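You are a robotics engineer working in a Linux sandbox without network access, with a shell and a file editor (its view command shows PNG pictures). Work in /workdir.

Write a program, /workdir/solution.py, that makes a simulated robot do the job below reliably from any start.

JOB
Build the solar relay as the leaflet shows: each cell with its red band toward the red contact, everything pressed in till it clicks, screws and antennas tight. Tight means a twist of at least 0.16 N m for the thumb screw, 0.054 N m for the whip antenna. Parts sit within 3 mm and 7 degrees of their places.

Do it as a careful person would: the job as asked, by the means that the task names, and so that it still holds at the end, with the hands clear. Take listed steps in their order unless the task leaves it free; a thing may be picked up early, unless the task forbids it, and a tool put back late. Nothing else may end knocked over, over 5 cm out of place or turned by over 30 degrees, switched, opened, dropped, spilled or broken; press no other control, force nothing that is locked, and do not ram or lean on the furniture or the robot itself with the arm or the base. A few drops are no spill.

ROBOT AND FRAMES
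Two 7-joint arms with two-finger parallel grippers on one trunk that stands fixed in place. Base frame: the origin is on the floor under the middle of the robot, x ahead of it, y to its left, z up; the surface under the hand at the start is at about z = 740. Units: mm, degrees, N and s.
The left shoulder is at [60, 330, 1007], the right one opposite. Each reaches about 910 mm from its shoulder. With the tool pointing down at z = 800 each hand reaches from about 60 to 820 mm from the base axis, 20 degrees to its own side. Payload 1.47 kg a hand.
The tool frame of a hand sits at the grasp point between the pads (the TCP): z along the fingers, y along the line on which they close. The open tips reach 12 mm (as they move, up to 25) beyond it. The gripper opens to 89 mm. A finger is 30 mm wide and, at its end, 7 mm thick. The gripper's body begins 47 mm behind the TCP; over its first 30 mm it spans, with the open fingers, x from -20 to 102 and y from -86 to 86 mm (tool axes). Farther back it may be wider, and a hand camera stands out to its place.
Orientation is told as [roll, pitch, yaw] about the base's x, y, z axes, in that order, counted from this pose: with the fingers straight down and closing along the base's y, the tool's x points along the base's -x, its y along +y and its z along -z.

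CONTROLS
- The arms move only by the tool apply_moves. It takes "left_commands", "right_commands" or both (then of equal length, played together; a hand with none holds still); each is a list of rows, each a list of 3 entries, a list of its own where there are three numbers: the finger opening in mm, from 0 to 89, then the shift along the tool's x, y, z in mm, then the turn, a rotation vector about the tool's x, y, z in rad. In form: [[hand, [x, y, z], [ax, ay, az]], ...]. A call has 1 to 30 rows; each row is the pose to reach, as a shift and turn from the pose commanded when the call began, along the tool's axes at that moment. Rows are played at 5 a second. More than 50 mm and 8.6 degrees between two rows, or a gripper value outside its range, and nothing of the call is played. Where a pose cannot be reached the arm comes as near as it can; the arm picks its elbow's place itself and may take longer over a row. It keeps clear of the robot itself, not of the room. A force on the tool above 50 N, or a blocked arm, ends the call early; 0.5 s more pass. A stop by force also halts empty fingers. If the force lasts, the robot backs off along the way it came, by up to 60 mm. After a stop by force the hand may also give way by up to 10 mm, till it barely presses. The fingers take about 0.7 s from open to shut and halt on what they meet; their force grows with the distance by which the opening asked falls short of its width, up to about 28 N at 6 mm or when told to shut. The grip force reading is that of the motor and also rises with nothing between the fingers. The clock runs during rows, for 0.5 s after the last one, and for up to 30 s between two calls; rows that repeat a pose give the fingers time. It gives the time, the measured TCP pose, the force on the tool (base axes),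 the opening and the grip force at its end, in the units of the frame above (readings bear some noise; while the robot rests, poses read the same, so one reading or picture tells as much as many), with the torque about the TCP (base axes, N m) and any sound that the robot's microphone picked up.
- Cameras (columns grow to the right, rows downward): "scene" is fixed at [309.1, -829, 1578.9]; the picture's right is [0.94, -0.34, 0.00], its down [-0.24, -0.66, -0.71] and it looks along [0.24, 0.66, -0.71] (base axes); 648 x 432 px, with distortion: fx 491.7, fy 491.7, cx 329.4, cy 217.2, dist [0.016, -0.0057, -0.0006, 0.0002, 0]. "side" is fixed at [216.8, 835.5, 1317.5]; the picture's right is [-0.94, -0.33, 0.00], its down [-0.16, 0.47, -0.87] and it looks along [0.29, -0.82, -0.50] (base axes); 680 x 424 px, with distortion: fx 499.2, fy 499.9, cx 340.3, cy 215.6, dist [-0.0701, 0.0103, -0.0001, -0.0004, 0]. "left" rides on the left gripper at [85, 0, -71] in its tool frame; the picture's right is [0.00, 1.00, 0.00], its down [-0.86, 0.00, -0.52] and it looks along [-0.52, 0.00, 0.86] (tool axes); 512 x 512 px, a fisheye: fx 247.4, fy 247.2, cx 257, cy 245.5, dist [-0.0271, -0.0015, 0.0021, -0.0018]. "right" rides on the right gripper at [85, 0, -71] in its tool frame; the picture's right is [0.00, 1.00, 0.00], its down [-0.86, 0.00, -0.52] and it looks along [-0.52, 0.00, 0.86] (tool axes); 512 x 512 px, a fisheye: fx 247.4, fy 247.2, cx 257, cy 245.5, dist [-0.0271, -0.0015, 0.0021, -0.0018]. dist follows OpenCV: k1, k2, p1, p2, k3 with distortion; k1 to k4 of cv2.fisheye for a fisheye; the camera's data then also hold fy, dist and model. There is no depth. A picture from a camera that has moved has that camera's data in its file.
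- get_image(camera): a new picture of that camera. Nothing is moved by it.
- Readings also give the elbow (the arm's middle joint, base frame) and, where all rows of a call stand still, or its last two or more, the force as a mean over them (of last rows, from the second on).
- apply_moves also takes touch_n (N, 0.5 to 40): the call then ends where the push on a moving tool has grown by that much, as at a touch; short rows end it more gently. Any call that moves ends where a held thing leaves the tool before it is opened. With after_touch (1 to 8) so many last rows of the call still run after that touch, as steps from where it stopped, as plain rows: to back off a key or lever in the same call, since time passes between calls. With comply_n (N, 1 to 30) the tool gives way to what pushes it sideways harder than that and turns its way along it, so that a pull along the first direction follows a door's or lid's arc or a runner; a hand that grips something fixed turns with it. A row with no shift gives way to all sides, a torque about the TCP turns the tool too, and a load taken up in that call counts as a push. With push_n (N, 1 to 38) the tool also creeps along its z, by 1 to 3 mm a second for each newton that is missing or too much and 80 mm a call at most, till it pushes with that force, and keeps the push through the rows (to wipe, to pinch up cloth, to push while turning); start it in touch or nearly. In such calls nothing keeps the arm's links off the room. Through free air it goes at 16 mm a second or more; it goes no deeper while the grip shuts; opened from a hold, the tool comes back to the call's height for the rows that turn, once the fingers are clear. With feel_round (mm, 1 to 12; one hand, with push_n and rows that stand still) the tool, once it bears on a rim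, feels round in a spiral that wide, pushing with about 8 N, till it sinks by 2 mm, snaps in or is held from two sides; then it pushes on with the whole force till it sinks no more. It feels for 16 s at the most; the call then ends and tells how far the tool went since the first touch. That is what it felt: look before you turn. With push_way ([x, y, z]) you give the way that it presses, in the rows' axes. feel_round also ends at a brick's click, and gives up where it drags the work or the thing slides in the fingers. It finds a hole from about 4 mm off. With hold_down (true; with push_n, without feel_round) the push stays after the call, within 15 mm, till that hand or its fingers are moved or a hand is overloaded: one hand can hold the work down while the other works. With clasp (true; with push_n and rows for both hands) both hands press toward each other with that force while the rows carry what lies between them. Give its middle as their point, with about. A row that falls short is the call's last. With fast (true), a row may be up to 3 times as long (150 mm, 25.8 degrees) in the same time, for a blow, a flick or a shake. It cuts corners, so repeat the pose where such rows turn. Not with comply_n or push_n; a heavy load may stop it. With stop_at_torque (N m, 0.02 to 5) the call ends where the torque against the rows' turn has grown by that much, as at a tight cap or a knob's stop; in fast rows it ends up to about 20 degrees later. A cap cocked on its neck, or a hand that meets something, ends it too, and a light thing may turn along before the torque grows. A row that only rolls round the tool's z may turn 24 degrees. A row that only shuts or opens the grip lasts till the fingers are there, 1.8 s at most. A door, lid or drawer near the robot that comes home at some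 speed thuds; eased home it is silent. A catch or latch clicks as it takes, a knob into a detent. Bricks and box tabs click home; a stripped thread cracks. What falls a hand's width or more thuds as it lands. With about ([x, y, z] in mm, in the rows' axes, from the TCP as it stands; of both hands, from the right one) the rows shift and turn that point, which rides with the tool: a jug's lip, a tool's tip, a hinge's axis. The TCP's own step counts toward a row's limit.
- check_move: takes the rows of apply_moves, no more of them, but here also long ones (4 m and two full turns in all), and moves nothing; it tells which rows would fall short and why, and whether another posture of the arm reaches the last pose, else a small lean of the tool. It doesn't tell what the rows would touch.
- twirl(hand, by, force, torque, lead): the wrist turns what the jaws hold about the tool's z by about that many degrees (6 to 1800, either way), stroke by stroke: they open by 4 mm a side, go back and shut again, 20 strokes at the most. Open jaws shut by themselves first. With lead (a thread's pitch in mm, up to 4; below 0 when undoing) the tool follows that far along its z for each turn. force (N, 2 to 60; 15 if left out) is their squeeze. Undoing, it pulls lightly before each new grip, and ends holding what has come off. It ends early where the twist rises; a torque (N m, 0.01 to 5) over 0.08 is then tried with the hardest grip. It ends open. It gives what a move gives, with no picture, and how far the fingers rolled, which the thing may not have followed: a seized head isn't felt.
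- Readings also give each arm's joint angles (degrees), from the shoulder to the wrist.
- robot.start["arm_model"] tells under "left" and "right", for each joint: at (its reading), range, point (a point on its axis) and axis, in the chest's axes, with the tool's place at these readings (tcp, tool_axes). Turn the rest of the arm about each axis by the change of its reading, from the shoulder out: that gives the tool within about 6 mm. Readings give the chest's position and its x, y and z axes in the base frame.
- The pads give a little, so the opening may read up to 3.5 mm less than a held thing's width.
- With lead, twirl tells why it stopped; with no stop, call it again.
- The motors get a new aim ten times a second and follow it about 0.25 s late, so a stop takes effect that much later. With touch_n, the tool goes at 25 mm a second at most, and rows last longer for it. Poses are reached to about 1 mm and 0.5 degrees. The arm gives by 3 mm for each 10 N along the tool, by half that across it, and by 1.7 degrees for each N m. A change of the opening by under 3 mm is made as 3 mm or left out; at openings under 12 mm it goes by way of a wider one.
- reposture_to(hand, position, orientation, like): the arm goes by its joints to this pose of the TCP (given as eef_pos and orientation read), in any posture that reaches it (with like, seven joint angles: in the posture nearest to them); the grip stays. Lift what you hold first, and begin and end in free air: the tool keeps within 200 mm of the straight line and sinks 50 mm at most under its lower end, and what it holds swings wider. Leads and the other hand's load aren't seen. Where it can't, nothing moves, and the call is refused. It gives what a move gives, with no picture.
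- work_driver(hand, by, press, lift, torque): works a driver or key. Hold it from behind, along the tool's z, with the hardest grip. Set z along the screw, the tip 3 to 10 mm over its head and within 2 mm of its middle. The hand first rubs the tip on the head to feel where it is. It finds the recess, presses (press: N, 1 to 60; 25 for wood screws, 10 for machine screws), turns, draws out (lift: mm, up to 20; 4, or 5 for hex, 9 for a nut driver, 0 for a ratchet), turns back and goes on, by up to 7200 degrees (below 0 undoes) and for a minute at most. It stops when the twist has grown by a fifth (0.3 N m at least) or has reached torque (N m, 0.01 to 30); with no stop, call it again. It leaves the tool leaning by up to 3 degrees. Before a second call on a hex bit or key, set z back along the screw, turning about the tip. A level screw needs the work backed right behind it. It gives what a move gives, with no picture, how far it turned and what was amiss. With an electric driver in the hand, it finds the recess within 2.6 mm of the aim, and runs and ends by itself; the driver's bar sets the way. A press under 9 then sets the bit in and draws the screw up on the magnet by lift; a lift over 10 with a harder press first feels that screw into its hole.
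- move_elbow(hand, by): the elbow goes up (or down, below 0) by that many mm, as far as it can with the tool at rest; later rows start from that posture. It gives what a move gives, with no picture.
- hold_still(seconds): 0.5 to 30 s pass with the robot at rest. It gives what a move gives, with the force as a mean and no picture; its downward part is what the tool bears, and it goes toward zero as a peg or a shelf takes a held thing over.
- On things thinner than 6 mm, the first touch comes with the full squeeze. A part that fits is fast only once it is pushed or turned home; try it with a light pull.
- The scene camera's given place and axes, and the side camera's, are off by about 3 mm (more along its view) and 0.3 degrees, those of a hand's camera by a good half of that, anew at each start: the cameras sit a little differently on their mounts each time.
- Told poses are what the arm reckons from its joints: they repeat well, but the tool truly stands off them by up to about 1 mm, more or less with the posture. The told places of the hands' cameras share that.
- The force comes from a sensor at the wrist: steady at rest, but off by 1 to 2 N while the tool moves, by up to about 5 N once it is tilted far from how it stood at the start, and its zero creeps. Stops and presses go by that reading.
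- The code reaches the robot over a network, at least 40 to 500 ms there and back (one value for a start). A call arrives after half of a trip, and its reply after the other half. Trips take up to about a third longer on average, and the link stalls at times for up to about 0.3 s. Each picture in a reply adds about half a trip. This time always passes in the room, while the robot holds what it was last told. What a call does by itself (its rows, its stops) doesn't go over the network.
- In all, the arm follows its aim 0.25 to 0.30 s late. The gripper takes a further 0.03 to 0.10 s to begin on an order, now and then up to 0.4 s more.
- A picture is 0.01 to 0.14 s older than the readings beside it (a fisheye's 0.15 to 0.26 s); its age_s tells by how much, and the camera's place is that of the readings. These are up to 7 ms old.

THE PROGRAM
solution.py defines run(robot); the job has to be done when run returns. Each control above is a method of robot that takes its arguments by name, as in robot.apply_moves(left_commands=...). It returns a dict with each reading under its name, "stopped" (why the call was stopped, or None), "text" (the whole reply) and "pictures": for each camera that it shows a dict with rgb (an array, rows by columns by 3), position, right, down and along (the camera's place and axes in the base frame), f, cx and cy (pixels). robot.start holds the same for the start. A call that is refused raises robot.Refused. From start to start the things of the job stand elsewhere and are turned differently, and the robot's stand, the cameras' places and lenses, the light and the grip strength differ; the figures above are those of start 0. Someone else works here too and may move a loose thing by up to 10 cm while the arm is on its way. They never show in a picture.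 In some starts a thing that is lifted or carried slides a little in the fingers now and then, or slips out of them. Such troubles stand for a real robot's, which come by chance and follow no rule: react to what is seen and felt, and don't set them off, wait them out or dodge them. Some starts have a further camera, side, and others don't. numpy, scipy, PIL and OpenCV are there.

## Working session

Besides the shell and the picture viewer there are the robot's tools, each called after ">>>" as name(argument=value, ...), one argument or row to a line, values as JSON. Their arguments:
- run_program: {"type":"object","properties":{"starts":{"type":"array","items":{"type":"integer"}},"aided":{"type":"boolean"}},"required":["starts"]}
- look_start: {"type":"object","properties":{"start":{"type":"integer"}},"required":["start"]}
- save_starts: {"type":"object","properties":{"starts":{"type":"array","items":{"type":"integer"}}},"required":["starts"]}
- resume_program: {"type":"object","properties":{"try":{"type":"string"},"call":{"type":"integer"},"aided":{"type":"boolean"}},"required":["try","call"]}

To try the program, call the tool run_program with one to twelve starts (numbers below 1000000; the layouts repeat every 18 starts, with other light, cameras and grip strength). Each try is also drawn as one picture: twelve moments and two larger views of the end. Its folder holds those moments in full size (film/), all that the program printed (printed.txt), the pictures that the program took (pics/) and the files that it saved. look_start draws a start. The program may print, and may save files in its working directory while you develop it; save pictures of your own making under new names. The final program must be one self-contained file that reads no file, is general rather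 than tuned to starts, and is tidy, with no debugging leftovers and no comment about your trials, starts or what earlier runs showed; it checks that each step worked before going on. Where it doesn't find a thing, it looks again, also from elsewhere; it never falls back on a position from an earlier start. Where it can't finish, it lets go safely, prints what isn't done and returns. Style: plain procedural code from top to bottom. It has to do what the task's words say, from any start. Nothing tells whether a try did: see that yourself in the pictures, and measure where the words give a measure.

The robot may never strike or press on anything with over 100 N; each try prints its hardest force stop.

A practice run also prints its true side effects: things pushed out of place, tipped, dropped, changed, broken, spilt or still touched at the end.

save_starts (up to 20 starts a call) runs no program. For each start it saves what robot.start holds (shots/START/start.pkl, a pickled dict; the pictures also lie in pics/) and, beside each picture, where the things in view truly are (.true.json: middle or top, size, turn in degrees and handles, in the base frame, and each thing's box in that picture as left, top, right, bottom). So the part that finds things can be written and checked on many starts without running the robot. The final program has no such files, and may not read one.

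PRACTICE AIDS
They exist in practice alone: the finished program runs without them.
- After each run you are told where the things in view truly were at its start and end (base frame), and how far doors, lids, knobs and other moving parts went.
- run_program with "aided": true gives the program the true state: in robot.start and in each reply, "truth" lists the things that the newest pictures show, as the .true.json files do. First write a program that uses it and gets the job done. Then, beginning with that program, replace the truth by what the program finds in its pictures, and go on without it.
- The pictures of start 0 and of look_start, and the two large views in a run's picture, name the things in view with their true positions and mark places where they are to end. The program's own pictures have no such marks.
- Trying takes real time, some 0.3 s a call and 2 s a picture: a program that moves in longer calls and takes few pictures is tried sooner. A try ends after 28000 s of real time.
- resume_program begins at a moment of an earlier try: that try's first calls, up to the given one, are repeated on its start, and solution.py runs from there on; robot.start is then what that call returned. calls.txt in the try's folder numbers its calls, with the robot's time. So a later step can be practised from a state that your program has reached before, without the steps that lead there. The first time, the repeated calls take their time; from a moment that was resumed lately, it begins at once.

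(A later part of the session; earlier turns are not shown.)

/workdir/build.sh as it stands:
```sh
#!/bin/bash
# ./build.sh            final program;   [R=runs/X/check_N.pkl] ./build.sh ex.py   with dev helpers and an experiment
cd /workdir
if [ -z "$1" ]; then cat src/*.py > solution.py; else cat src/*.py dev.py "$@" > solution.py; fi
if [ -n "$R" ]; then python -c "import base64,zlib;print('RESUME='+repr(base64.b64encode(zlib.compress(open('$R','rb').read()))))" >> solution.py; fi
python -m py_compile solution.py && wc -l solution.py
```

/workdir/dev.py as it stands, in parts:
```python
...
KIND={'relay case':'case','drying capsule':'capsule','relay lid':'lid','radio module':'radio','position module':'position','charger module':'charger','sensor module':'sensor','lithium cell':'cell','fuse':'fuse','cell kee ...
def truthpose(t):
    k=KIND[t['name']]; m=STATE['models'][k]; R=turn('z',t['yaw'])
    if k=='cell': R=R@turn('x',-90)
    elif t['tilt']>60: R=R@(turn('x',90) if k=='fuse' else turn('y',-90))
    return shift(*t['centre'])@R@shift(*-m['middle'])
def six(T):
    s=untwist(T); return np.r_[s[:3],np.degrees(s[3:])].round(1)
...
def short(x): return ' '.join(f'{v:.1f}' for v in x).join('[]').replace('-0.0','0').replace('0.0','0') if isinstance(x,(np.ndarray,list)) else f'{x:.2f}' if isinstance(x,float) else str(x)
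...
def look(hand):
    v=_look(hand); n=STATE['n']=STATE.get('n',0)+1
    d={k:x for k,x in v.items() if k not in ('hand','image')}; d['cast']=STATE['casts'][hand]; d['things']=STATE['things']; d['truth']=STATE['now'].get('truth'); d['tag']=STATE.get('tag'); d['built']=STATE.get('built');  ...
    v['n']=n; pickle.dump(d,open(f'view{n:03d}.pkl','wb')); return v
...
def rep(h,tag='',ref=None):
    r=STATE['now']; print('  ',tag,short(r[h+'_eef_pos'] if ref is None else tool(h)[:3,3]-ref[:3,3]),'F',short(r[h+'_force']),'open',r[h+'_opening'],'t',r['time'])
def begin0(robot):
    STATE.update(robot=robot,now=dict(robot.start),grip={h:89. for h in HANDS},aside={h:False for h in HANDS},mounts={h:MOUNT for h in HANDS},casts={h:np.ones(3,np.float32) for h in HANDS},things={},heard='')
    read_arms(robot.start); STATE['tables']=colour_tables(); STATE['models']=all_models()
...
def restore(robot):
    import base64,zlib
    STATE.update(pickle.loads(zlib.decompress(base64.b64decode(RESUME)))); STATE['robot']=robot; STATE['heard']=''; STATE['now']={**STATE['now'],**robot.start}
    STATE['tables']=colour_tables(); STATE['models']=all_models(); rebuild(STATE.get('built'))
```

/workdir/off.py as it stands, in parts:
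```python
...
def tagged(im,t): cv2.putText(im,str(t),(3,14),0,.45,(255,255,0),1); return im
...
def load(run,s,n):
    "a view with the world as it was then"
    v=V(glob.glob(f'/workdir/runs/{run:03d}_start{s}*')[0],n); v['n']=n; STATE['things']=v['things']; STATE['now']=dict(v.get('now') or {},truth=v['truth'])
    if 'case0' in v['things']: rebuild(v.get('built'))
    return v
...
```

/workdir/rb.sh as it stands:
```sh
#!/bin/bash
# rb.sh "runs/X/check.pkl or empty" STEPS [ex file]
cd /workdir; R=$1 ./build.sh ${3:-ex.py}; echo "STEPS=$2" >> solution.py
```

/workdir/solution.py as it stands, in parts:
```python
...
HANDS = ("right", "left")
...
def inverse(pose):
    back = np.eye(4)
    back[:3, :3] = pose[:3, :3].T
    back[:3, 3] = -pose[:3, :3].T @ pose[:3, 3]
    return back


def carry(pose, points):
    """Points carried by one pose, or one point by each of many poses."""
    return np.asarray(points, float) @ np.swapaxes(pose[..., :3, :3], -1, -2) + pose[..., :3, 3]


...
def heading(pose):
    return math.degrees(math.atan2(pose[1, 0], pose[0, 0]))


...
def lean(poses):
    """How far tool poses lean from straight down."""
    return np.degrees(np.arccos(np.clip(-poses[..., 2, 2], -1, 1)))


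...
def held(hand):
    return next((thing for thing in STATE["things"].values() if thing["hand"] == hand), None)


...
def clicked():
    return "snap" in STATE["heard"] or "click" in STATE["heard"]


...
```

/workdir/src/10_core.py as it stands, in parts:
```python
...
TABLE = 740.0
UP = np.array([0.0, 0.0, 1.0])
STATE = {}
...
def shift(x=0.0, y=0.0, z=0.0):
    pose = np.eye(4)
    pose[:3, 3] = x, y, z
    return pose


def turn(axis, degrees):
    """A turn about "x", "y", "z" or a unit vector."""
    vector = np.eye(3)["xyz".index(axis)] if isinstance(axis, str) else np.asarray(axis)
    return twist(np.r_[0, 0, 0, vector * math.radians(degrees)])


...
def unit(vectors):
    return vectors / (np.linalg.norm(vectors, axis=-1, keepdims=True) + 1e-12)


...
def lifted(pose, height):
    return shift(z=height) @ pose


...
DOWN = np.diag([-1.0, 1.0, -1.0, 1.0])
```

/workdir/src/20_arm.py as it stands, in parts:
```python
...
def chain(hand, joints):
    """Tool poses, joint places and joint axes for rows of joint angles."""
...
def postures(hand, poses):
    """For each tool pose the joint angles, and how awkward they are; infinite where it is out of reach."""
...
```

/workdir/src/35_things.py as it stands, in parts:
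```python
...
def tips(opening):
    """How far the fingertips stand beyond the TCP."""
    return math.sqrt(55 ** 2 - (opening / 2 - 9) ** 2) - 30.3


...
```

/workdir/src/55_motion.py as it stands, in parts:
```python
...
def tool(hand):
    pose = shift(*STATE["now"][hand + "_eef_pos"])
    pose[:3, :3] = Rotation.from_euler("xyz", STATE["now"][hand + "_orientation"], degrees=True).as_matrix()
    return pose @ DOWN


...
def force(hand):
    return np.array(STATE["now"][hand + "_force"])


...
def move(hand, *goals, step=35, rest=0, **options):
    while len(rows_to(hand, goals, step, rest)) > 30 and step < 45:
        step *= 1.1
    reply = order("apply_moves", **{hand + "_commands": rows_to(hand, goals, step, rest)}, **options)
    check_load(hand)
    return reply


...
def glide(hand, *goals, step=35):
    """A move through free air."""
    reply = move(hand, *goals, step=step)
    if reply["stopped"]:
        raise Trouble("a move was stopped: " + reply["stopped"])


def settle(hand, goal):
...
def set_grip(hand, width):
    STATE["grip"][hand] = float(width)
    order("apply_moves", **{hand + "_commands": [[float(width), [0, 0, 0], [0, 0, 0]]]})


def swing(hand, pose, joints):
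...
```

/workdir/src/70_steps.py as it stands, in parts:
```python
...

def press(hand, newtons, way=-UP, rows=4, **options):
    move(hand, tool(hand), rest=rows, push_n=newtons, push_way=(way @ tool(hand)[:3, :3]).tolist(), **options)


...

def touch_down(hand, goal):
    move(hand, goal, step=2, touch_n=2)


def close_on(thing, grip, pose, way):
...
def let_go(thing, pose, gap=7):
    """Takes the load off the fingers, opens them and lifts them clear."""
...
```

View /workdir/start0/pics/000_scene.png

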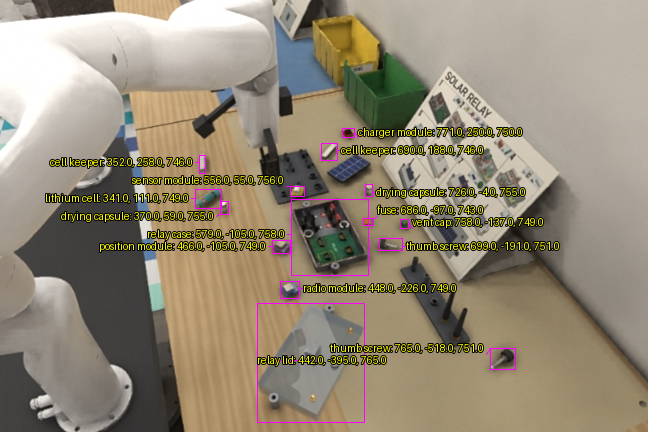

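```bash
cd /workdir && for r in runs/018_start1 runs/018_start5; do echo $r; grep -v '^$' $r/printed.txt | awk '/^screw0/{exit} {print}' | grep -v -e '   hold' -e '   case' -e found -e ' down ' -e ' shut ' | cut -c1-170 | head -42; done; grep -A22 '^fuse0' runs/015_*/printed.txt | cut -d- -f2- | cut -c1-150 | head -60; ls runs/01[5-8]*/check*fuse* runs/018*/check*twirl* runs/018*/check*over*
```

```text
runs/018_start1
fuse0 right cost 8.8 lean 0 w 19 PASS t 50.3 call 26
TROUBLE the fingers missed the fuse
fuse0 right cost 8.5 lean 0 w 19 PASS t 106.4 call 40
TROUBLE the fuse is not where it was
fuse0 right cost 8.2 lean 0 w 19 PASS t 122.8 call 50
   pass 22 [-0.7 -0.7 1.1 -0.4 -0.1 0] 0.73 0.43
   over [0 0.2 9.8] F [0.3 -0.2 -0.7] open 18.9 t 184.0
   touch [-0.2 0.6 7.6] F [0.5 -0.1 -0.5] open 18.9 t 185.5
   enter [-0.1 -0.4 4.9] F [-0.5 1.6 10.2] open 18.9 t 187.5
   25 N [1.2 -2.9 1.5] F [-1.3 2.2 22.5] open 18.9 t 189.5
   38 N [1.5 -3.1 -6.1] F [-3.5 5.7 37.6] open 18.9 t 191.4
   eased [2.7 -4.4 8.6] [1.7 -3.8 -0.2] F [-4.7 7.1 12.1] open 18.9 t 193.4
   eased [2.6 -4.3 8.6] [1.2 -1.8 0.2] F [-2.9 4.3 4.8] open 18.9 t 195.4
   top touch [0 -0.5 4.9] F [0.9 -0.7 -0.1] open 0.0 t 206.1
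     >> apply_moves stopped in row 5 (left hand): the force on the tool passed its limit at 50 N 
   top 20 [-0.6 0.7 -11.9] F [1.2 -0.8 0.6] open 0.0 t 208.1
   top 38 [-0.6 -0.2 -12.3] F [-5.2 8.5 33.3] open 0.0 t 210.2
   top more [-0.6 -0.2 -12.4] F [-6.1 10.3 36.5] open 0.0 t 212.2
   eased [2.7 -4.4 8.6] [3.5 -5.5 0.6] F [-2.9 5.0 10.5] open 0.0 t 214.2
   seen 26 -0.12 ERR [-20.   26.8  19.7] 91 tilt 90
TROUBLE the fuse has not stayed at its seat
FAILED the fuse could not be fitted
lid0 right cost 0.6 lean 0 w 26  t 219.3 call 103
   over [0.5 0.6 8.6] F [0.1 0.1 -1.2] open 25.9 t 254.8
   touch [0.5 0.5 5.9] F [-0.3 0.3 -1.3] open 25.9 t 256.4
   enter [0.6 -0.3 0.9] F [-2.6 -1.5 9.2] open 25.9 t 258.5
   eased [6.5 2.9 7.0] [0.1 0.1 -0.1] F [-3.9 -0.7 2.2] open 25.9 t 260.6
   eased [6.6 2.9 7.0] [0.5 0.2 -0.1] F [-6.2 -1.8 9.3] open 25.9 t 262.5
   seen 31 1.39 ERR [-0.4 -1.4 -0.4] 0 tilt 0
runs/018_start5
fuse0 left cost 8.1 lean 0 w 19 PASS t 45.0 call 26
   pass 16 [0.7 0 5.9 0.5 -0.2 -0.1] 0.78 0.49
   over [0 0.1 9.4] F [0.2 0.2 -0.1] open 18.8 t 125.9
   touch [0 0.1 6.9] F [0.5 0.3 -0.8] open 18.8 t 127.4
   enter [0.8 0.5 5.3] F [-1.2 -0.5 10.7] open 18.8 t 129.2
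   25 N [3.0 0.6 1.6] F [-1.1 -1.0 22.1] open 18.8 t 130.9
   38 N [3.0 0.5 -3.0] F [-0.5 -0.5 33.7] open 18.8 t 132.7
   eased [6.2 2.7 7.4] [0.9 0.4 0.5] F [-14.0 -6.2 19.3] open 18.8 t 134.5
   eased [6.2 2.7 7.4] [4.1 1.9 0.2] F [-7.8 -3.4 11.0] open 18.8 t 136.3
   top touch [0.5 -0.1 4.5] F [0.4 0.2 0.4] open 0.0 t 146.3
   top 20 [3.7 0.2 3.7] F [-1.6 -1.8 18.7] open 0.0 t 148.1
   top 38 [7.0 0.2 2.4] F [0.8 -1.5 35.5] open 0.0 t 149.9
   top more [7.7 0.1 2.3] F [-0.7 -2.3 39.3] open 0.0 t 151.7
   eased [6.0 2.5 7.6] [1.1 0.5 0.6] F [-15.5 -8.0 21.7] open 0.0 t 153.5
TROUBLE the fuse does not go home
fuse0 right cost 2.2 lean 23 w 19  t 160.8 call 81
   over [0 -0.4 10.2] F [0.2 0.1 -0.3] open 19.2 t 186.9
   touch [0.2 -0.3 5.9] F [0.9 0.2 -0.8] open 19.2 t 188.5
   enter [0.7 -0.1 4.2] F [-1.1 -0.9 11.1] open 19.2 t 190.3
   25 N [3.4 0.6 0.3] F [-1.5 -0.8 22.7] open 18.8 t 192.1
   38 N [3.6 0.9 -4.6] F [-1.4 -1.1 35.7] open 18.8 t 193.9
   eased [6.1 2.7 7.4] [1.1 0.3 0.6] F [-14.5 -6.9 20.9] open 18.8 t 195.7
   eased [6.1 2.7 7.5] [5.0 2.1 -0.1] F [-6.9 -3.3 9.4] open 18.8 t 197.5
   top touch [0.3 0 5.4] F [0.2 0 0.2] open 0.0 t 205.5
   top 20 [5.4 0.3 3.8] F [0.4 -2.0 18.4] open 0.0 t 207.3
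   top 38 [7.8 0.5 2.7] F [0.4 -1.5 35.0] open 0.0 t 209.1
   top more [7.8 0.4 2.6] F [-0.5 -1.0 38.4] open 0.0 t 210.9
     >> apply_moves stopped in row 5 (right hand): the force on the tool passed its limit at 50 N 
   eased [6.0 2.5 7.6] [3.7 1.5 1.2] F [0.2 -0.1 0] open 0.0 t 213.0
TROUBLE the fuse does not go home
fuse0 right cost 3.4 lean 42 w 19  t 220.3 call 119
   over [0 -0.3 9.3] F [0 0.1 -0.2] open 19.2 t 247.7
   touch [-0.2 -0.2 6.3] F [-0.2 0 -0.2] open 19.2 t 249.1
   enter [0.9 0.9 3.7] F [-0.9 0.7 10.3] open 19.2 t 250.9
   25 N [1.8 0.6 0.8] F [-2.4 -0.8 22.4] open 19.2 t 252.7
   38 N [2.7 0.2 -6.1] F [-4.3 -2.6 37.7] open 18.8 t 254.5
   eased [6.1 2.7 7.4] [1.7 0.9 0.3] F [-14.0 -7.1 21.0] open 18.8 t 256.3
   eased [6.1 2.7 7.4] [2.4 1.0 0.1] F [-10.6 -5.5 13.8] open 18.8 t 258.1
   top touch [-0.2 -0.8 4.1] F [0.2 0.2 0.1] open 0.0 t 267.6
   top 20 [4.0 -0.4 3.4] F [-0.6 -1.9 19.5] open 0.0 t 269.4
   top 38 [6.2 -0.3 2.6] F [-0.5 -0.9 36.1] open 0.0 t 271.2
   top more [6.2 -0.3 2.5] F [-2.8 -1.7 40] open 0.0 t 272.9
runs/015_start5/printed.txt:fuse0 right cost 8.9 lean 14 w 19 PASS t 250.1 call 139
   found 37 [-0.4 -0.7 -1.0 -0.4 -4.3 0.2] ERR [-0.5 -0.2  0. ] 0 tilt 90
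   down [-0.2 -0.6 -0.5] F [0.3 0.4 -0.1] open 31.2 t 269.5
   shut [0.2 -0.5 -0.1] F [0.2 0.1 0.6] open 18.8 t 270.9
TROUBLE reposture_to was refused: it found no way there; nothing moved
runs/015_start5/printed.txt:fuse0 right cost 9.1 lean 0 w 19 PASS t 286.2 call 159
   found 41 [-0.3 0.3 0 0 0 0.7] ERR [-0.   0.4  0. ] 0 tilt 90
   down [-0.1 0.3 0.4] F [0.1 0.2 -0.1] open 30.8 t 299.9
   shut [-0.2 0.3 0.5] F [0.2 0.1 -0.1] open 18.8 t 301.1
TROUBLE reposture_to was refused: it found no way there; nothing moved
runs/015_start5/printed.txt:fuse0 right cost 9.1 lean 0 w 19 PASS t 317.5 call 179
   found 45 [-1.2 0.4 0 0 0 -0.3] ERR [-0.2  0.1  0. ] 1 tilt 90
   down [0.6 0.1 0.2] F [0.5 0.3 -0.2] open 30.8 t 331.6
   shut [0.6 0.2 0.6] F [0.2 0.5 1.2] open 18.8 t 332.8
TROUBLE reposture_to was refused: it found no way there; nothing moved
runs/015_start5/printed.txt:fuse0 right cost 9.1 lean 0 w 19 PASS t 349.1 call 200
   found 49 [-0.5 0.3 0 0 0 0.8] ERR [-0.4 -0.4  0. ] 1 tilt 90
   down [0.2 0.2 0.1] F [0.3 0.2 -0.7] open 30.8 t 364.2
   shut [-0.5 0.1 0] F [0.3 0.8 -0.2] open 18.8 t 365.4
TROUBLE reposture_to was refused: it found no way there; nothing moved
runs/015_start5/printed.txt:fuse0 right cost 9.1 lean 0 w 19 PASS t 381.9 call 222
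   found 53 [-0.4 -0.3 0 0 0 0.7] ERR [ 0.  -0.4  0. ] 0 tilt 90
   down [0 -0.4 -0.2] F [0 0.3 -0.4] open 30.8 t 397.0
   shut [0.1 -0.4 0.1] F [0 0.3 0] open 18.8 t 398.4
TROUBLE reposture_to was refused: it found no way there; nothing moved
runs/015_start5/printed.txt:fuse0 right cost 9.1 lean 0 w 19 PASS t 414.4 call 244
   found 57 [-0.3 -0.1 0 0 0 0.8] ERR [-0.3 -0.4  0. ] 0 tilt 90
   down [0.7 -0.4 0.1] F [0.3 0.3 -0.6] open 30.8 t 429.4
   shut [0.8 -0.4 0.2] F [0.3 0.2 -0.5] open 18.8 t 430.6
TROUBLE reposture_to was refused: it found no way there; nothing moved
FAILED the fuse could not be fitted
cell0 left cost 1.7 lean 0 w 18  t 433.3 call 257
   found 59 [-1.3 0.8 -0.1 0.1 -0.1 -0.4] ERR [ 0.1 -1.7  0.1] 1 tilt 0
   down [0.1 -0.3 0.3] F [0.1 -0.2 0.6] open 30.0 t 448.3
   shut [-0.2 -0.1 0.9] F [0 -0.6 0.3] open 18.4 t 449.5
     >> reposture_to stopped (left hand): the held thing left the tool
TROUBLE the cell0 slipped out of the fingers
cell0 right cost 4.6 lean 15 w 18  t 471.4 call 279
   found 63 [-0.2 -0.4 0 0.1 0.1 0.3] ERR [ 0.2 -1.4  0.1] 180 tilt 163
   down [0 -0.5 0.1] F [0.8 0.2 -0.6] open 24.0 t 486.6
   shut [0 -0.9 0.4] F [0.9 -0.9 0] open 18.0 t 487.8
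   hold 65 [0 0 -0.1 0 0 0] 0.83 0.87 0.35 ERR [-0.5 -0.2  1.2] 180 tilt 172
   case 65 [0.7 -0.1 -0.7 0.4 -0.3 0.1] 1.26 0.52
   hold 66 [0 0 0 0 0 0] 0.73 0.78 0.41 ERR [0.3 0.2 0.7] 179 tilt 172
   case 66 [-0.3 0 0.3 -0.1 -0.1 0] 1.23 0.46
   over [0.6 -0.2 21.2] F [0.3 0.4 -0.9] open 18.0 t 498.3
   touch [0.4 -0.3 7.7] F [-0.2 0.3 -0.3] open 18.0 t 500.8
     >> apply_moves heard: snap
-
runs/015_start9/printed.txt:fuse0 left cost 9.8 lean 10 w 19 PASS t 240.2 call 136
   found 33 [0 1.1 0 0 0.1 0.1] ERR [1.  0.7 0. ] 1 tilt 90
   down [-0.1 -0.4 -0.2] F [-0.3 -0.1 0.1] open 30.8 t 257.9
   shut [0 -0.5 -0.1] F [-0.2 -0.1 0] open 19.1 t 259.0
   hold 35 [-1.8 0 1.8 0 0 0] 1.17 1.20 0.44 ERR [-0.5  1.  -2.1] 35 tilt 35
   pass 36 [-0.9 -2.1 2.9 0.3 -0.3 0.1] 0.76 0.43
   down [-0.1 0.8 -0.4] F [0.3 0 0.6] open 30.8 t 276.1
   shut [0.2 0.5 -0.1] F [1.8 -0.5 0.9] open 18.9 t 277.1
   hold 38 [0 0 -0.1 0 0 0] 0.78 0.82 0.24 ERR [-0.1  0.3  0.8] 0 tilt 1
   case 38 [1.0 1.5 -0.5 -0.1 0.1 -0.2] 1.15 0.48
   hold 39 [0 0 0.1 0 0 0] 0.94 0.97 0.44 ERR [-0.3  0.   0.9] 0 tilt 1
runs/015_start9/check_0169_fuse0_over.pkl
runs/018_start1/check_0083_fuse0_over.pkl
runs/018_start1/check_0083_fuse0_over.pkl
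runs/018_start1/check_0122_lid0_over.pkl
runs/018_start1/check_0165_screw0_over.pkl
runs/018_start1/check_0175_screw0_twirl.pkl
runs/018_start1/check_0214_screw1_over.pkl
runs/018_start1/check_0225_screw1_twirl.pkl
runs/018_start1/check_0245_panel0_over.pkl
runs/018_start1/check_0306_panel0_over.pkl
runs/018_start1/check_0334_vent0_over.pkl
runs/018_start1/check_0358_antenna0_over.pkl
runs/018_start1/check_0361_antenna0_twirl.pkl
runs/018_start1/check_0383_antenna1_over.pkl
runs/018_start1/check_0386_antenna1_twirl.pkl
runs/018_start5/check_0058_fuse0_over.pkl
runs/018_start5/check_0058_fuse0_over.pkl
runs/018_start5/check_0098_fuse0_over.pkl
runs/018_start5/check_0098_fuse0_over.pkl
runs/018_start5/check_0137_fuse0_over.pkl
runs/018_start5/check_0137_fuse0_over.pkl
runs/018_start5/check_0173_lid0_over.pkl
runs/018_start5/check_0234_screw0_over.pkl
runs/018_start5/check_0244_screw0_twirl.pkl
runs/018_start5/check_0281_screw1_over.pkl
runs/018_start5/check_0293_screw1_twirl.pkl
runs/018_start5/check_0337_panel0_over.pkl
runs/018_start5/check_0362_vent0_over.pkl
runs/018_start5/check_0389_antenna0_over.pkl
runs/018_start5/check_0392_antenna0_twirl.pkl
runs/018_start5/check_0432_antenna0_over.pkl
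runs/018_start5/check_0435_antenna0_twirl.pkl
```

```bash
cd /workdir && cat > ex2.py <<'EOF'
def run(robot):
    begin0(robot); h='right'
    set_grip(h,0)
    def say(tag,ref):
        r=STATE['now']; print('  ',tag,short(tool(h)[:3,3]-ref[:3,3]),'F',short(force(h)-bias),'t',r['time'],[l[:110] for l in r['text'].split('\n') if 'commanded' in l])
    for x,y in ((380,-640),(600,-640),(700,-680)):
        P=shift(x,y,TABLE+tips(0)+8)@turn('z',180-20)@DOWN
        j,c=postures(h,[lifted(P,100)]); swing(h,lifted(P,100),j[0]); glide(h,P); settle(h,P)
        bias=force(h)
        poses, places, axes = chain(h, np.array([STATE["now"][h + "_joint angles"]]))
        levers = np.cross(axes[0], poses[0, :3, 3] - places[0])
        print('AT',x,y,'levers',[short(l) for l in levers])
        touch_down(h,lifted(P,-12)); ref=tool(h); say('touch',ref)
        for n in (12,25,38): press(h,n); say(n,ref)
        set_grip(h,0); say('still',ref)
        move(h,lifted(tool(h),1)); say('up 1',ref)
        move(h,lifted(tool(h),3)); say('up 3',ref)
        press(h,38); say(38,ref)
        press(h,1); say(1,ref)
        press(h,38,comply_n=1.5); say('38 comply',ref)
        press(h,1); say(1,ref)
        glide(h,lifted(P,100))
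    print('\n'*3000)
EOF
./rb.sh "" "[]" ex2.py
```

```text
2053 solution.py
```

>>> run_program(
  starts=[0],
  aided=true,
)

```text
start 0: the program crashed; ended at 66 s after 35 calls; force stops 0; side effects: none; picture: runs/019_start0/film.png
truly, at the start (base frame, mm): relay case middle [579.0, -105.0, 758.0], turned -91.0 degrees; drying capsule middle [726.0, -4.0, 755.0], turned -20.0 degrees; drying capsule middle [370.0, 59.0, 755.0], turned 119.0 degrees; relay lid middle [442.0, -395.0, 765.0], turned -138.0 degrees; radio module middle [448.0, -226.0, 749.0], turned 101.0 degrees; position module middle [466.0, -105.0, 749.0], turned 38.0 degrees; charger module middle [771.0, 250.0, 750.0], turned -180.0 degrees; sensor module middle [556.0, 55.0, 756.0], turned 149.0 degrees; lithium cell middle [568.0, 369.0, 749.0], turned -163.0 degrees; lithium cell middle [341.0, 111.0, 749.0], turned 117.0 degrees; fuse middle [686.0, -97.0, 743.0], turned -105.0 degrees; cell keeper middle [352.0, 258.0, 746.0], turned 80.0 degrees; cell keeper middle [690.0, 188.0, 746.0], turned -140.0 degrees; thumb screw middle [765.0, -518.0, 751.0], turned -166.0 degrees; thumb screw middle [699.0, -191.0, 751.0], turned -37.0 degrees; vent cap middle [758.0, -137.0, 749.0], turned -108.0 degrees
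truly, at the end (base frame, mm): relay case middle [579.0, -105.0, 758.0], turned -91.0 degrees; drying capsule middle [726.0, -4.0, 755.0], turned -20.0 degrees; drying capsule middle [370.0, 59.0, 755.0], turned 119.0 degrees; relay lid middle [442.0, -395.0, 765.0], turned -138.0 degrees; radio module middle [448.0, -226.0, 749.0], turned 101.0 degrees; position module middle [466.0, -105.0, 749.0], turned 38.0 degrees; charger module middle [771.0, 250.0, 750.0], turned -180.0 degrees; sensor module middle [556.0, 55.0, 756.0], turned 149.0 degrees; lithium cell middle [568.0, 369.0, 749.0], turned -163.0 degrees; lithium cell middle [341.0, 111.0, 749.0], turned 117.0 degrees; fuse middle [686.0, -97.0, 743.0], turned -105.0 degrees; cell keeper middle [352.0, 258.0, 746.0], turned 80.0 degrees; cell keeper middle [690.0, 188.0, 746.0], turned -140.0 degrees; thumb screw middle [765.0, -518.0, 751.0], turned -166.0 degrees; thumb screw middle [699.0, -191.0, 751.0], turned -37.0 degrees; vent cap middle [758.0, -137.0, 749.0], turned -108.0 degrees
 2.2] t 34.2 []
AT 600 -640 levers ['[311.4 539.5 0]', '[-204.5 116.2 -622.9]', '[306.8 533.6 -2.8]', '[-359.1 204.4 -384.4]', '[67.7 119.3 -1.2]', '[-215.2 121.3 -75.1]', '[0 0 0]']
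   touch [0 0 0] F [-0.3 0.6 0.6] t 45.6 ['stopped in row 7 (right hand): the force on the tool changed by as much as was asked; the commanded pose now l']
   12 [0 0 -0.1] F [-5.0 3.2 12.2] t 47.7 []
   25 [0 0 -0.1] F [-12.0 7.1 25.2] t 49.7 []
   38 [0 0 -0.1] F [-19.1 11.2 38.3] t 51.7 []
   still [0.1 0 -0.1] F [-19.0 11.2 38.2] t 53.0 []
   up 1 [0.1 0 -0.1] F [-19.1 11.2 38.2] t 54.2 []
   up 3 [0.1 0 -0.1] F [-16.4 9.7 33.4] t 55.4 []
   38 [0.1 0 -0.1] F [-19.0 11.2 38.2] t 57.5 []
   1 [-0.8 0.5 -0.2] F [0.2 0.3 0.2] t 59.4 []
   38 comply [-0.9 0.7 -0.3] F [-5.0 3.6 32.3] t 61.4 []
   1 [-5.8 3.2 0] F [2.1 -0.6 3.3] t 63.4 []
     REFUSED reposture_to {'hand': 'right', 'position': '[700 -680 872.0]', 'orientation': '[0 0 160]', 'like': '[-28.7 67.8 0 27.2 0 83.4 -8.7]'} from [598.8 -640 869.3] [-0.4 -0.4 159.6] [-29.6 35.1 -0.5 84.3 0.7 61.2 -10] [415.1 204.5 1021.4] [0 0 -0.1] [38.0 -20.6 -16.0 127.6 -5.8 72.3 -155.3]
Traceback (most recent call last):
  File "solution.py", line 785, in order
    reply = getattr(STATE["robot"], control)(**arguments)
Refused: it found no way there; nothing moved

The above exception was the direct cause of the following exception:

Traceback (most recent call last):
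  File "solution.py", line 2038, in run
    j,c=postures(h,[lifted(P,100)]); swing(h,lifted(P,100),j[0]); glide(h,P); settle(h,P)
                                     ~~~~~^^^^^^^^^^^^^^^^^^^^^^
  File "solution.py", line 857, in swing
    reply = order("reposture_to", hand=hand, position=pose[:3, 3].tolist(), orientation=angles.tolist(),
  File "solution.py", line 1999, in order
    try: r=_order(control,**a)
           ~~~~~~^^^^^^^^^^^^^
  File "solution.py", line 787, in order
    raise Refusal(f"{control} was refused: {refusal}") from refusal
<run_path>.Refusal: reposture_to was refused: it found no way there; nothing moved
```

```bash
cd /workdir && grep -v '^$' runs/019_start0/printed.txt | head -12 | cut -c1-200
```

```text
AT 380 -640 levers ['[310.9 319.7 0]', '[-173.9 157.2 -445.6]', '[341.7 354.7 -4.3]', '[-363.3 347.2 -316.6]', '[42.1 42.4 -0.1]', '[-175.1 173.9 -76.0]', '[0 0 0]']
   touch [0 0 0] F [-0.1 0 0] t 16.4 ['stopped in row 7 (right hand): the force on the tool changed by as much as was asked; the commanded pose now l']
   12 [0.1 -0.1 0] F [-4.0 3.5 10.8] t 18.4 []
   25 [0.1 -0.1 0] F [-8.4 7.6 24.1] t 20.4 []
   38 [0.1 -0.1 -0.1] F [-12.8 11.7 37.1] t 22.4 []
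   still [0.1 -0.1 -0.1] F [-12.8 11.9 37.0] t 23.6 []
   up 1 [0.1 -0.1 -0.1] F [-12.7 11.7 37.0] t 24.8 []
   up 3 [0.1 -0.2 -0.1] F [-10.5 9.8 30.4] t 25.9 []
   38 [0.1 -0.2 -0.1] F [-12.9 11.8 37.0] t 28.1 []
   1 [0.1 -0.2 0] F [-0.2 -0.1 0.6] t 30.1 []
   38 comply [0.1 -0.2 -0.1] F [-2.9 2.9 33.7] t 32.2 []
   1 [-5.1 4.9 0.2] F [0.9 -1.6 2.2] t 34.2 []
```

```bash
cd /workdir && cat > ex2.py <<'EOF'
def run(robot):
    begin0(robot)
    def say(tag,ref):
        d=tool(h)[:3,3]-ref[:3,3]; F=force(h)-bias
        print('  ',tag,short(B@d),'F',short(B@F),end=' | ')
    for h,x,y,yaw,tilt in (('right',380,-250,180,0),('right',520,-560,160,0),('right',640,-640,160,0),('right',520,-560,70,0),('right',520,-560,160,20),('right',520,-560,160,-20),('right',520,-560,70,20),('left',450,180,180,0)):
        if h=='left': swing('right',shift(330,-540,1000)@turn('z',160)@DOWN,postures('right',[shift(330,-540,1000)@turn('z',160)@DOWN])[0][0])
        set_grip(h,0)
        P=shift(x,y,TABLE+tips(0)+12)@turn('z',yaw)@turn('y',tilt)@DOWN
        j,c=postures(h,[lifted(P,80)])
        try: swing(h,lifted(P,80),j[0])
        except Trouble: continue
        glide(h,P); settle(h,P)
        bias=force(h)
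        r=(P[:3,3]-STATE['arms'][h]['point'][0])*[1,1,0]; R=np.linalg.norm(r); r=unit(r); B=np.array([r,np.cross(UP,r),UP])
        print('\nAT',h,x,y,yaw,tilt,'r',round(R))
        touch_down(h,lifted(P,-16)); ref=tool(h)
        for t in (0.3,0.5):
            way=-unit(UP+t*r)
            press(h,30,way,rows=6); say(t,ref)
            press(h,1,way,rows=6); say(1,ref); print()
        glide(h,lifted(P,80))
    print('\n'*3000)
EOF
./rb.sh "" "[]" ex2.py
```

```text
2053 solution.py
```

>>> run_program(
  starts=[0],
)

```text
start 0: the program ran to its end; ended at 191 s after 91 calls; force stops 0; side effects: none; picture: runs/020_start0/film.png
truly, at the start (base frame, mm): relay case middle [579.0, -105.0, 758.0], turned -91.0 degrees; drying capsule middle [726.0, -4.0, 755.0], turned -20.0 degrees; drying capsule middle [370.0, 59.0, 755.0], turned 119.0 degrees; relay lid middle [442.0, -395.0, 765.0], turned -138.0 degrees; radio module middle [448.0, -226.0, 749.0], turned 101.0 degrees; position module middle [466.0, -105.0, 749.0], turned 38.0 degrees; charger module middle [771.0, 250.0, 750.0], turned -180.0 degrees; sensor module middle [556.0, 55.0, 756.0], turned 149.0 degrees; lithium cell middle [568.0, 369.0, 749.0], turned -163.0 degrees; lithium cell middle [341.0, 111.0, 749.0], turned 117.0 degrees; fuse middle [686.0, -97.0, 743.0], turned -105.0 degrees; cell keeper middle [352.0, 258.0, 746.0], turned 80.0 degrees; cell keeper middle [690.0, 188.0, 746.0], turned -140.0 degrees; thumb screw middle [765.0, -518.0, 751.0], turned -166.0 degrees; thumb screw middle [699.0, -191.0, 751.0], turned -37.0 degrees; vent cap middle [758.0, -137.0, 749.0], turned -108.0 degrees
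truly, at the end (base frame, mm): relay case middle [579.0, -105.0, 758.0], turned -91.0 degrees; drying capsule middle [726.0, -4.0, 755.0], turned -20.0 degrees; drying capsule middle [370.0, 59.0, 755.0], turned 119.0 degrees; relay lid middle [442.0, -395.0, 765.0], turned -138.0 degrees; radio module middle [448.0, -226.0, 749.0], turned 101.0 degrees; position module middle [466.0, -105.0, 749.0], turned 38.0 degrees; charger module middle [771.0, 250.0, 750.0], turned -180.0 degrees; sensor module middle [556.0, 55.0, 756.0], turned 149.0 degrees; lithium cell middle [568.0, 369.0, 749.0], turned -163.0 degrees; lithium cell middle [341.0, 111.0, 749.0], turned 117.0 degrees; fuse middle [686.0, -97.0, 743.0], turned -105.0 degrees; cell keeper middle [352.0, 258.0, 746.0], turned 80.0 degrees; cell keeper middle [690.0, 188.0, 746.0], turned -140.0 degrees; thumb screw middle [765.0, -518.0, 751.0], turned -166.0 degrees; thumb screw middle [699.0, -191.0, 751.0], turned -37.0 degrees; vent cap middle [758.0, -137.0, 749.0], turned -108.0 degrees
```

```bash
cd /workdir && grep -v '^$' runs/020_start0/printed.txt | head -42 | cut -c1-200
```

```text
AT right 380 -250 180 0 r 330
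   0.3 [0 0 -0.1] F [-7.9 -0.6 34.2] |    1 [-0.1 -0.1 -0.1] F [0.3 0.1 0.7] | 
   0.5 [-0.3 -0.1 -0.1] F [-3.0 -1.0 35.5] |    1 [-0.3 0 0] F [0.1 0.2 -0.1] | 
AT right 520 -560 160 0 r 514
   0.3 [-0.1 0 -0.1] F [-7.5 -0.4 34.9] |    1 [-0.2 0 0] F [-0.9 -0.1 0.6] | 
   0.5 [-0.4 0 0.2] F [-0.8 0.1 33.7] |    1 [0 0 0] F [-1.2 0.2 2.9] | 
AT right 640 -640 160 0 r 658
   0.3 [-0.4 0 0] F [-6.1 0.1 32.1] |    1 [0 0 -0.1] F [-0.8 -0.1 2.0] | 
   0.5 [-0.9 0.1 0.2] F [4.4 -0.2 29.2] |    1 [-0.3 -0.1 -0.2] F [-3.4 -0.1 3.5] | 
AT right 520 -560 70 0 r 514
   0.3 [-0.3 0.1 -0.2] F [-9.3 -1.0 34.7] |    1 [0 0.1 -0.1] F [0.3 -0.2 0] | 
   0.5 [-0.5 0.2 -0.1] F [-1.2 -0.3 33.7] |    1 [0.9 0.2 0] F [-2.1 -0.8 2.9] | 
AT right 520 -560 160 20 r 514
   0.3 [-0.5 0 0] F [-6.6 0.7 33.1] |    1 [0 0 0] F [0.1 0.3 -0.2] | 
   0.5 [-0.9 0 0.1] F [-0.4 0.9 33.6] |    1 [0.3 -0.4 0.1] F [-2.6 0.1 2.2] | 
AT right 520 -560 160 -20 r 514
   0.3 [-0.5 0.1 -0.2] F [-7.6 -0.6 34.3] |    1 [0 0.1 0] F [0 0.2 0.5] | 
   0.5 [-1.1 0 -0.5] F [-2.4 -0.3 35.2] |    1 [0 -0.1 -0.2] F [-2.9 -0.2 3.9] | 
AT right 520 -560 70 20 r 514
   0.3 [-0.4 -0.2 -0.1] F [-7.2 -1.5 34.2] |    1 [0.1 0 0.1] F [0.1 0.2 0.4] | 
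   0.5 [-0.8 -0.2 -0.2] F [-1.2 -2.5 34.2] |    1 [0 -0.1 -0.1] F [-1.0 -0.3 2.3] | 
AT left 450 180 180 0 r 418
   0.3 [0 0.1 -0.1] F [-7.7 0.7 34.4] |    1 [1.0 0.3 -0.1] F [1.8 0.1 1.8] | 
   0.5 [0.6 0.3 -0.1] F [0.7 1.0 33.1] |    1 [1.2 0.2 -0.1] F [-0.2 0.2 -0.1] | 
```

```bash
cd /workdir && python - <<'EOF'
import re
p='src/70_steps.py'; s=open(p).read()
a=s.index('def press('); b=s.index('def touch_down')
s=s[:a]+'''def press(hand, newtons, way=-UP, **options):
    move(hand, tool(hand), rest=6, push_n=float(newtons), push_way=(way @ tool(hand)[:3, :3]).tolist(), **options)


def bear(hand, newtons):
    """Pushes straight down with that force. The arm gives outward as well as up, so it has to creep along a slant."""
    outward = (tool(hand)[:3, 3] - STATE["arms"][hand]["point"][0]) * [1, 1, 0]
    slant = np.outer(unit(outward), UP) * (0.78 - np.linalg.norm(outward) / 1800)
    creep = (np.eye(3) + slant + slant.T) @ (newtons * UP - force(hand))
    sideways = creep[:2] / creep[2]
    way = unit(np.r_[sideways / max(1, np.linalg.norm(sideways) / 0.75), 1])
    press(hand, np.clip((newtons * UP + STATE["tare"][hand]) @ way, 1, 38), -way)


def ease(hand):
    if force(hand)[2] > 5:
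        bear(hand, 0)
        rep(hand, "eased")


'''+s[b:]
s=s.replace('''def touch_down(hand, goal):
''','''def touch_down(hand, goal):
    """Sinks from free air till the hand, or what it holds, meets something."""
    tare(hand)
''')
open(p,'w').write(s)
p='src/55_motion.py'; s=open(p).read()
s=s.replace('''    return np.array(STATE["now"][hand + "_force"])
''','''    return STATE["now"][hand + "_force"] - STATE["tare"][hand]


def tare(hand):
    STATE["tare"][hand] = np.array(STATE["now"][hand + "_force"])
''')
open(p,'w').write(s)
p='dev.py'; s=open(p).read()
s=s.replace("things={},heard='')","things={},heard='',tare={h:np.zeros(3) for h in HANDS})").replace("STATE['heard']=''; STATE['now']","STATE['heard']=''; STATE.setdefault('tare',{h:np.zeros(3) for h in HANDS}); STATE['now']").replace("'F',short(r[h+'_force'])","'F',short(force(h))")
open(p,'w').write(s)
EOF
cat > ex3.py <<'EOF'
def run(robot):
    restore(robot); h=next(h for h in HANDS if held(h)); th=held(h); goal=shift(*OFF)@STATE['goal']; case=STATE['things']['case0']
    def truth():
        look(h); T=STATE['now']['truth']; c=truthpose([t for t in T if t['name']=='relay case'][0])
        for t in T:
            if KIND.get(t['name'])==th['kind']: print('       truth',short(carry(inverse(c),t['centre'])),t['tilt'],'case',short(c[:2,3]))
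    print(h,'lean',lean(goal),'case yaw',heading(case['pose']),'hold',six(th['hold']))
    settle(h,shift(*OFF)@tool(h)); truth()
    touch_down(h,lifted(goal,-3)); rep(h,'touch',goal)
    for n in (6,12,20,28,36,43):
        bear(h,n); rep(h,n,goal); truth()
        if clicked(): break
    ease(h); rep(h,'eased',goal); let_go(th,case['pose']@STATE['turned']); truth()
    print('\n'*3000)
EOF
./rb.sh runs/018_start5/check_0058_fuse0_over.pkl "[]" ex3.py; echo "OFF=(0,0,0)" >> solution.py; sed -n 55,60p runs/018_start5/calls.txt | cut -c1-150
```

```text
2057 solution.py
55 121.0 s get_image
56 123.1 s apply_moves
57 123.8 s get_image
58 125.9 s apply_moves
59 127.4 s apply_moves
60 129.2 s apply_moves
```

>>> resume_program(
  try="runs/018_start5",
  call=58,
  aided=true,
)

```text
start 5: the program ran to its end; ended at 150 s after 14 calls; force stops 0; side effects: none; picture: runs/021_start5/film.png
truly, at the start (base frame, mm): relay case middle [567.0, -179.0, 758.0], turned -85.0 degrees; drying capsule middle [461.0, -111.0, 755.0], turned -14.0 degrees; drying capsule middle [716.0, 276.0, 755.0], turned 146.0 degrees; relay lid middle [579.0, -484.0, 765.0], turned -109.0 degrees; radio module middle [742.0, -111.0, 749.0], turned -104.0 degrees; position module middle [438.0, -217.0, 749.0], turned -15.0 degrees; charger module middle [721.0, -23.0, 750.0], turned 8.0 degrees; sensor module middle [482.0, 233.0, 750.0], turned 168.0 degrees; lithium cell middle [435.0, 82.0, 749.0], turned 11.0 degrees; lithium cell middle [661.0, 294.0, 749.0], turned -19.0 degrees; fuse middle [408.0, -109.0, 743.0], turned 54.0 degrees; cell keeper middle [412.0, -28.0, 746.0], turned -15.0 degrees; cell keeper middle [691.0, 171.0, 746.0], turned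 -69.0 degrees; thumb screw middle [679.0, -133.0, 751.0], turned 175.0 degrees; thumb screw middle [876.0, -494.0, 751.0], turned 34.0 degrees; vent cap middle [743.0, -193.0, 749.0], turned 117.0 degrees
truly, at the end (base frame, mm): relay case middle [566.0, -180.0, 758.0], turned -85.0 degrees; drying capsule middle [461.0, -111.0, 755.0], turned -14.0 degrees; drying capsule middle [716.0, 276.0, 755.0], turned 146.0 degrees; relay lid middle [579.0, -484.0, 765.0], turned -109.0 degrees; radio module middle [742.0, -111.0, 749.0], turned -104.0 degrees; position module middle [438.0, -217.0, 749.0], turned -15.0 degrees; charger module middle [721.0, -23.0, 750.0], turned 8.0 degrees; sensor module middle [482.0, 233.0, 750.0], turned 168.0 degrees; lithium cell middle [435.0, 82.0, 749.0], turned 11.0 degrees; lithium cell middle [661.0, 294.0, 749.0], turned -19.0 degrees; fuse middle [514.0, -135.0, 762.0], turned 94.0 degrees; cell keeper middle [356.0, 45.0, 746.0], turned -2.0 degrees; cell keeper middle [691.0, 171.0, 746.0], turned -69.0 degrees; thumb screw middle [679.0, -133.0, 751.0], turned 175.0 degrees; thumb screw middle [876.0, -494.0, 751.0], turned 34.0 degrees; vent cap middle [743.0, -193.0, 749.0], turned 117.0 degrees
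```

```bash
cd /workdir && cat > last.sh <<'EOF'
#!/bin/bash
grep -v '^$' $(ls -d /workdir/runs/[0-9]* | sort | tail -1)/printed.txt | cut -c1-${1:-190}
EOF
chmod +x last.sh; ./last.sh
```

```text
right lean 0.10641265529301075 case yaw -85.44323943185734 hold [   8.1   -0.    40.2 -127.3  127.3   -0. ]
       truth [-48.4 -48.0 31.0] 1 case [567.0 -179.0]
   touch [-0.1 0.2 6.9] F [0.3 0.1 -0.7] open 18.8 t 131.6
   6 [-0.5 0.3 6.3] F [1.9 0.7 4.9] open 18.8 t 133.8
       truth [-48.4 -48.0 28.0] 1 case [567.0 -179.0]
   12 [-0.6 0 4.7] F [-1.3 0.5 12.3] open 18.8 t 136.8
       truth [-48.4 -48.0 27.0] 1 case [567.0 -179.0]
   20 [-1.5 0.1 3.4] F [1.7 0.1 17.9] open 18.8 t 139.9
       truth [-48.5 -49.0 25.0] 2 case [567.0 -179.0]
     >> apply_moves heard: snap
   28 [-2.2 -0.1 -3.1] F [3.1 1.8 23.9] open 18.8 t 143.0
       truth [-48.5 -49.0 22.0] 4 case [567.0 -179.0]
   eased [505.6 -135.6 789.1] F [-0.6 -0.6 2.9] open 18.8 t 146.1
   eased [-1.2 0.2 -3.1] F [-0.6 -0.6 2.9] open 18.8 t 146.1
       truth [-49.4 -47.9 22.0] 2 case [566.0 -180]
```

```bash
cd /workdir && grep -v '^$' runs/018_start5/printed.txt | awk '/^vent0/{p=1} p' | cut -c1-170 | head -60; export OMP_NUM_THREADS=1 OPENBLAS_NUM_THREADS=1; cat > t10.py <<'EOF'
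exec(open('off.py').read())
for n in (84,85,86):
    v=load(18,1,n); print(n,v['now']['right_force'],v['now']['right_eef_pos'])
EOF
python t10.py
```

```text
vent0 right cost 1.2 lean 0 w 18  t 896.1 call 345
   found 64 [-0.8 0.2 0 0 0 -3.5] ERR [-0.4 -0.7  0. ] 5 tilt 0
   down [0.3 -0.1 0.8] F [0.2 0.3 -0.1] open 30.0 t 912.2
   shut [0.2 -0.1 0.7] F [0.1 0.3 -0.1] open 18.8 t 914.2
   hold 66 [0 0 -0.4 0 0 0] 1.12 1.13 0.49 ERR [-0.3  0.1  0.4] 6 tilt 2
   case 66 [-0.7 -0.2 0.9 0.3 -0.2 0.1] 1.12 0.32
   hold 67 [0 0 -0.6 0 0 0] 0.85 0.86 0.42 ERR [-0.2 -0.9  0.1] 5 tilt 1
   case 67 [0.2 0 -0.6 -0.3 -0.2 0.1] 1.09 0.38
   over [0.3 0.1 9.2] F [0.1 0.1 -0.1] open 18.8 t 925.6
   touch [0.3 0 2.2] F [0.1 0.4 0.4] open 18.8 t 927.6
   enter [0.4 0.2 1.9] F [-0.8 0.3 10.8] open 18.8 t 929.5
     >> apply_moves heard: snap
   25 N [0.3 0 0.4] F [-2.0 -0.4 23.5] open 18.8 t 931.3
   eased [5.3 1.5 8.4] [1.0 0.2 -0.1] F [-7.7 -2.0 8.2] open 18.8 t 933.1
   eased [5.3 1.5 8.4] [0.5 0.1 0] F [-7.8 -2.7 7.3] open 18.8 t 934.9
   seen 68 1.32 ERR [ 1.3 -0.7 -0.2] 7 tilt 0
antenna0 right cost 0.3 lean 0 w 9.5  t 938.5 call 370
   found 69 [-1.2 -0.3 0.1 -0.4 -0.7 3.5] 
   down [0 0.1 0.5] F [0.3 0.3 -0.2] open 21.2 t 956.7
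   shut [-0.1 0.1 0.7] F [0.3 0.2 -0.1] open 9.6 t 957.9
   hold 71 [-0.2 0.1 0.5 0 -4.5 0] 0.89 1.11 0.48 
   case 71 [-1.2 -0.5 1.2 0.1 0 -0.1] 1.34 0.66
   hold 72 [0 0.1 -0.3 0 0 0] 1.02 1.04 0.51 
   case 72 [-0.1 -0.1 0.1 0 0 0.1] 1.20 0.57
   over [-0.1 -0.5 8.7] F [0.1 0.5 0] open 9.6 t 973.8
   touch [0.3 -0.1 2.4] F [0.1 0.7 0.4] open 9.6 t 975.7
   enter [1.0 -0.1 2.4] F [0.2 0.1 4.0] open 9.6 t 977.7
   thread [1.1 0 2.4] F [0 0.6 0.5] open 9.6 t 979.1
   hold [-4.   0.1 92.3 -0.  -4.6 -0. ]
     >> twirl fingers rolled: 250.0 strokes: 2 stopped: the grip shut on nothing
   twirled [0 0.2 -3.3] F [0 0.7 0.2] open 0.0 t 999.8
       [-0.1, -0.01, 0.01] the grip shut on nothing ['stopped', 'text', 'time', 'chest position', 'chest axes', 'stops so far', 'fingers rolled', 'strokes', 'truth', 'pic
   seen 73 -0.24 
TROUBLE the antenna has not stayed at its seat
antenna0 right cost 7.6 lean 9 w 13.0 PASS t 1009.3 call 400
   found 76 [1.2 -0.2 0 0 0.1 0.5] 
   down [0.2 0.1 0] F [0.5 0.8 -0.2] open 24.8 t 1027.1
   shut [0.2 0.2 0.2] F [0.7 0.7 0] open 14.4 t 1028.3
   hold 78 [-0.7 0 -0.6 0 0 0] 0.43 0.54 0.46 
   pass 79 [0 -2.2 -2.8 0 -0.2 0.2] 0.84 0.52
   down [-0.2 -0.6 0.7] F [0.1 0 0.7] open 21.2 t 1049.6
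   shut [-0.3 -0.3 0.7] F [0.2 -0.2 0.9] open 9.6 t 1050.8
   hold 81 [0 0 -2.2 0 0 0] 1.08 1.10 0.54 
   case 81 [2.7 -0.6 -0.4 -0.1 0.2 0] 1.11 0.58
   hold 82 [0 0.1 -0.1 0 0 0] 1.24 1.25 0.59 
   case 82 [-0.4 -0.3 -0.4 0 0.1 0] 1.12 0.56
   over [-0.2 0.1 9.4] F [0.1 -0.4 0.7] open 9.6 t 1064.2
   touch [0.3 0.3 5.3] F [0.1 0.3 0.8] open 9.6 t 1066.0
   enter [0.4 0.2 5.4] F [-0.4 0.6 4.2] open 9.6 t 1067.8
   thread [0.6 1.0 1.0] F [0.7 -0.1 1.4] open 9.6 t 1069.2
   hold [-0.6  0.1 89.5 -0.   0.1 -0. ]
     >> twirl fingers rolled: 1052.0 strokes: 9 stopped: the twist at the wrist rose to the torque asked for
   twirled [-0.5 1.3 -0.5] F [0 -0.4 0.6] open 15.2 t 1143.4
       [0.02, 0.0, -0.03] the twist at the wrist rose to the torque asked for ['stopped', 'text', 'time', 'chest position', 'chest axes', 'stops so far', 'fingers rolled'
   seen 83 1.27 
antenna1 right cost 0.6 lean 0 w 9.5  t 1145.2 call 438
   found 84 [-0.3 0.8 0.1 -0.4 -0.5 0.8] 
   down [-0.4 -0.4 -0.4] F [-0.3 0.3 0.2] open 21.2 t 1169.4
   shut [-0.3 -0.1 -0.2] F [-0.2 0.4 0.5] open 10.0 t 1170.6
     >> reposture_to stopped (right hand): the held thing left the tool
84 [0.2, 0.9, 0.2] [351.7, -80.6, 955.1]
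85 [0.0, 1.3, -0.3] [351.7, -145.7, 927.3]
86 [-0.2, 1.1, -7.5] [515.0, -34.5, 938.1]
```

```bash
cd /workdir && grep -v '^$' runs/018_start5/printed.txt | tail -32 | cut -c1-150 | head -8; ls runs/018_start5/view0[89]*; export OMP_NUM_THREADS=1 OPENBLAS_NUM_THREADS=1; cat > t10.py <<'EOF'
exec(open('off.py').read())
import glob
n=max(int(f[-7:-4]) for f in glob.glob('runs/018_start5/view*.pkl'))
ims=[]
for k in (86,87,n):
    v=load(18,5,k); ims.append(tagged(v['image'].clip(0,255).astype(np.uint8),k))
print(STATE['things']['antenna1'].get('last')[:3,3])
cv2.imwrite('x.png',np.hstack(ims)[:,:,::-1])
EOF
python t10.py
```

```text
   seen 83 1.27 
antenna1 right cost 0.6 lean 0 w 9.5  t 1145.2 call 438
   found 84 [-0.3 0.8 0.1 -0.4 -0.5 0.8] 
   down [-0.4 -0.4 -0.4] F [-0.3 0.3 0.2] open 21.2 t 1169.4
   shut [-0.3 -0.1 -0.2] F [-0.2 0.4 0.5] open 10.0 t 1170.6
     >> reposture_to stopped (right hand): the held thing left the tool
TROUBLE the antenna1 slipped out of the fingers
Traceback (most recent call last):
runs/018_start5/view080.pkl
runs/018_start5/view081.pkl
runs/018_start5/view082.pkl
runs/018_start5/view083.pkl
runs/018_start5/view084.pkl
runs/018_start5/view085.pkl
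runs/018_start5/view086.pkl
runs/018_start5/view087.pkl
runs/018_start5/view088.pkl
runs/018_start5/view089.pkl
runs/018_start5/view090.pkl
runs/018_start5/view091.pkl
runs/018_start5/view092.pkl
runs/018_start5/view093.pkl
runs/018_start5/view094.pkl
runs/018_start5/view095.pkl
runs/018_start5/view096.pkl
runs/018_start5/view097.pkl
[ 703.00341341 -447.65349734  794.87081235]
```

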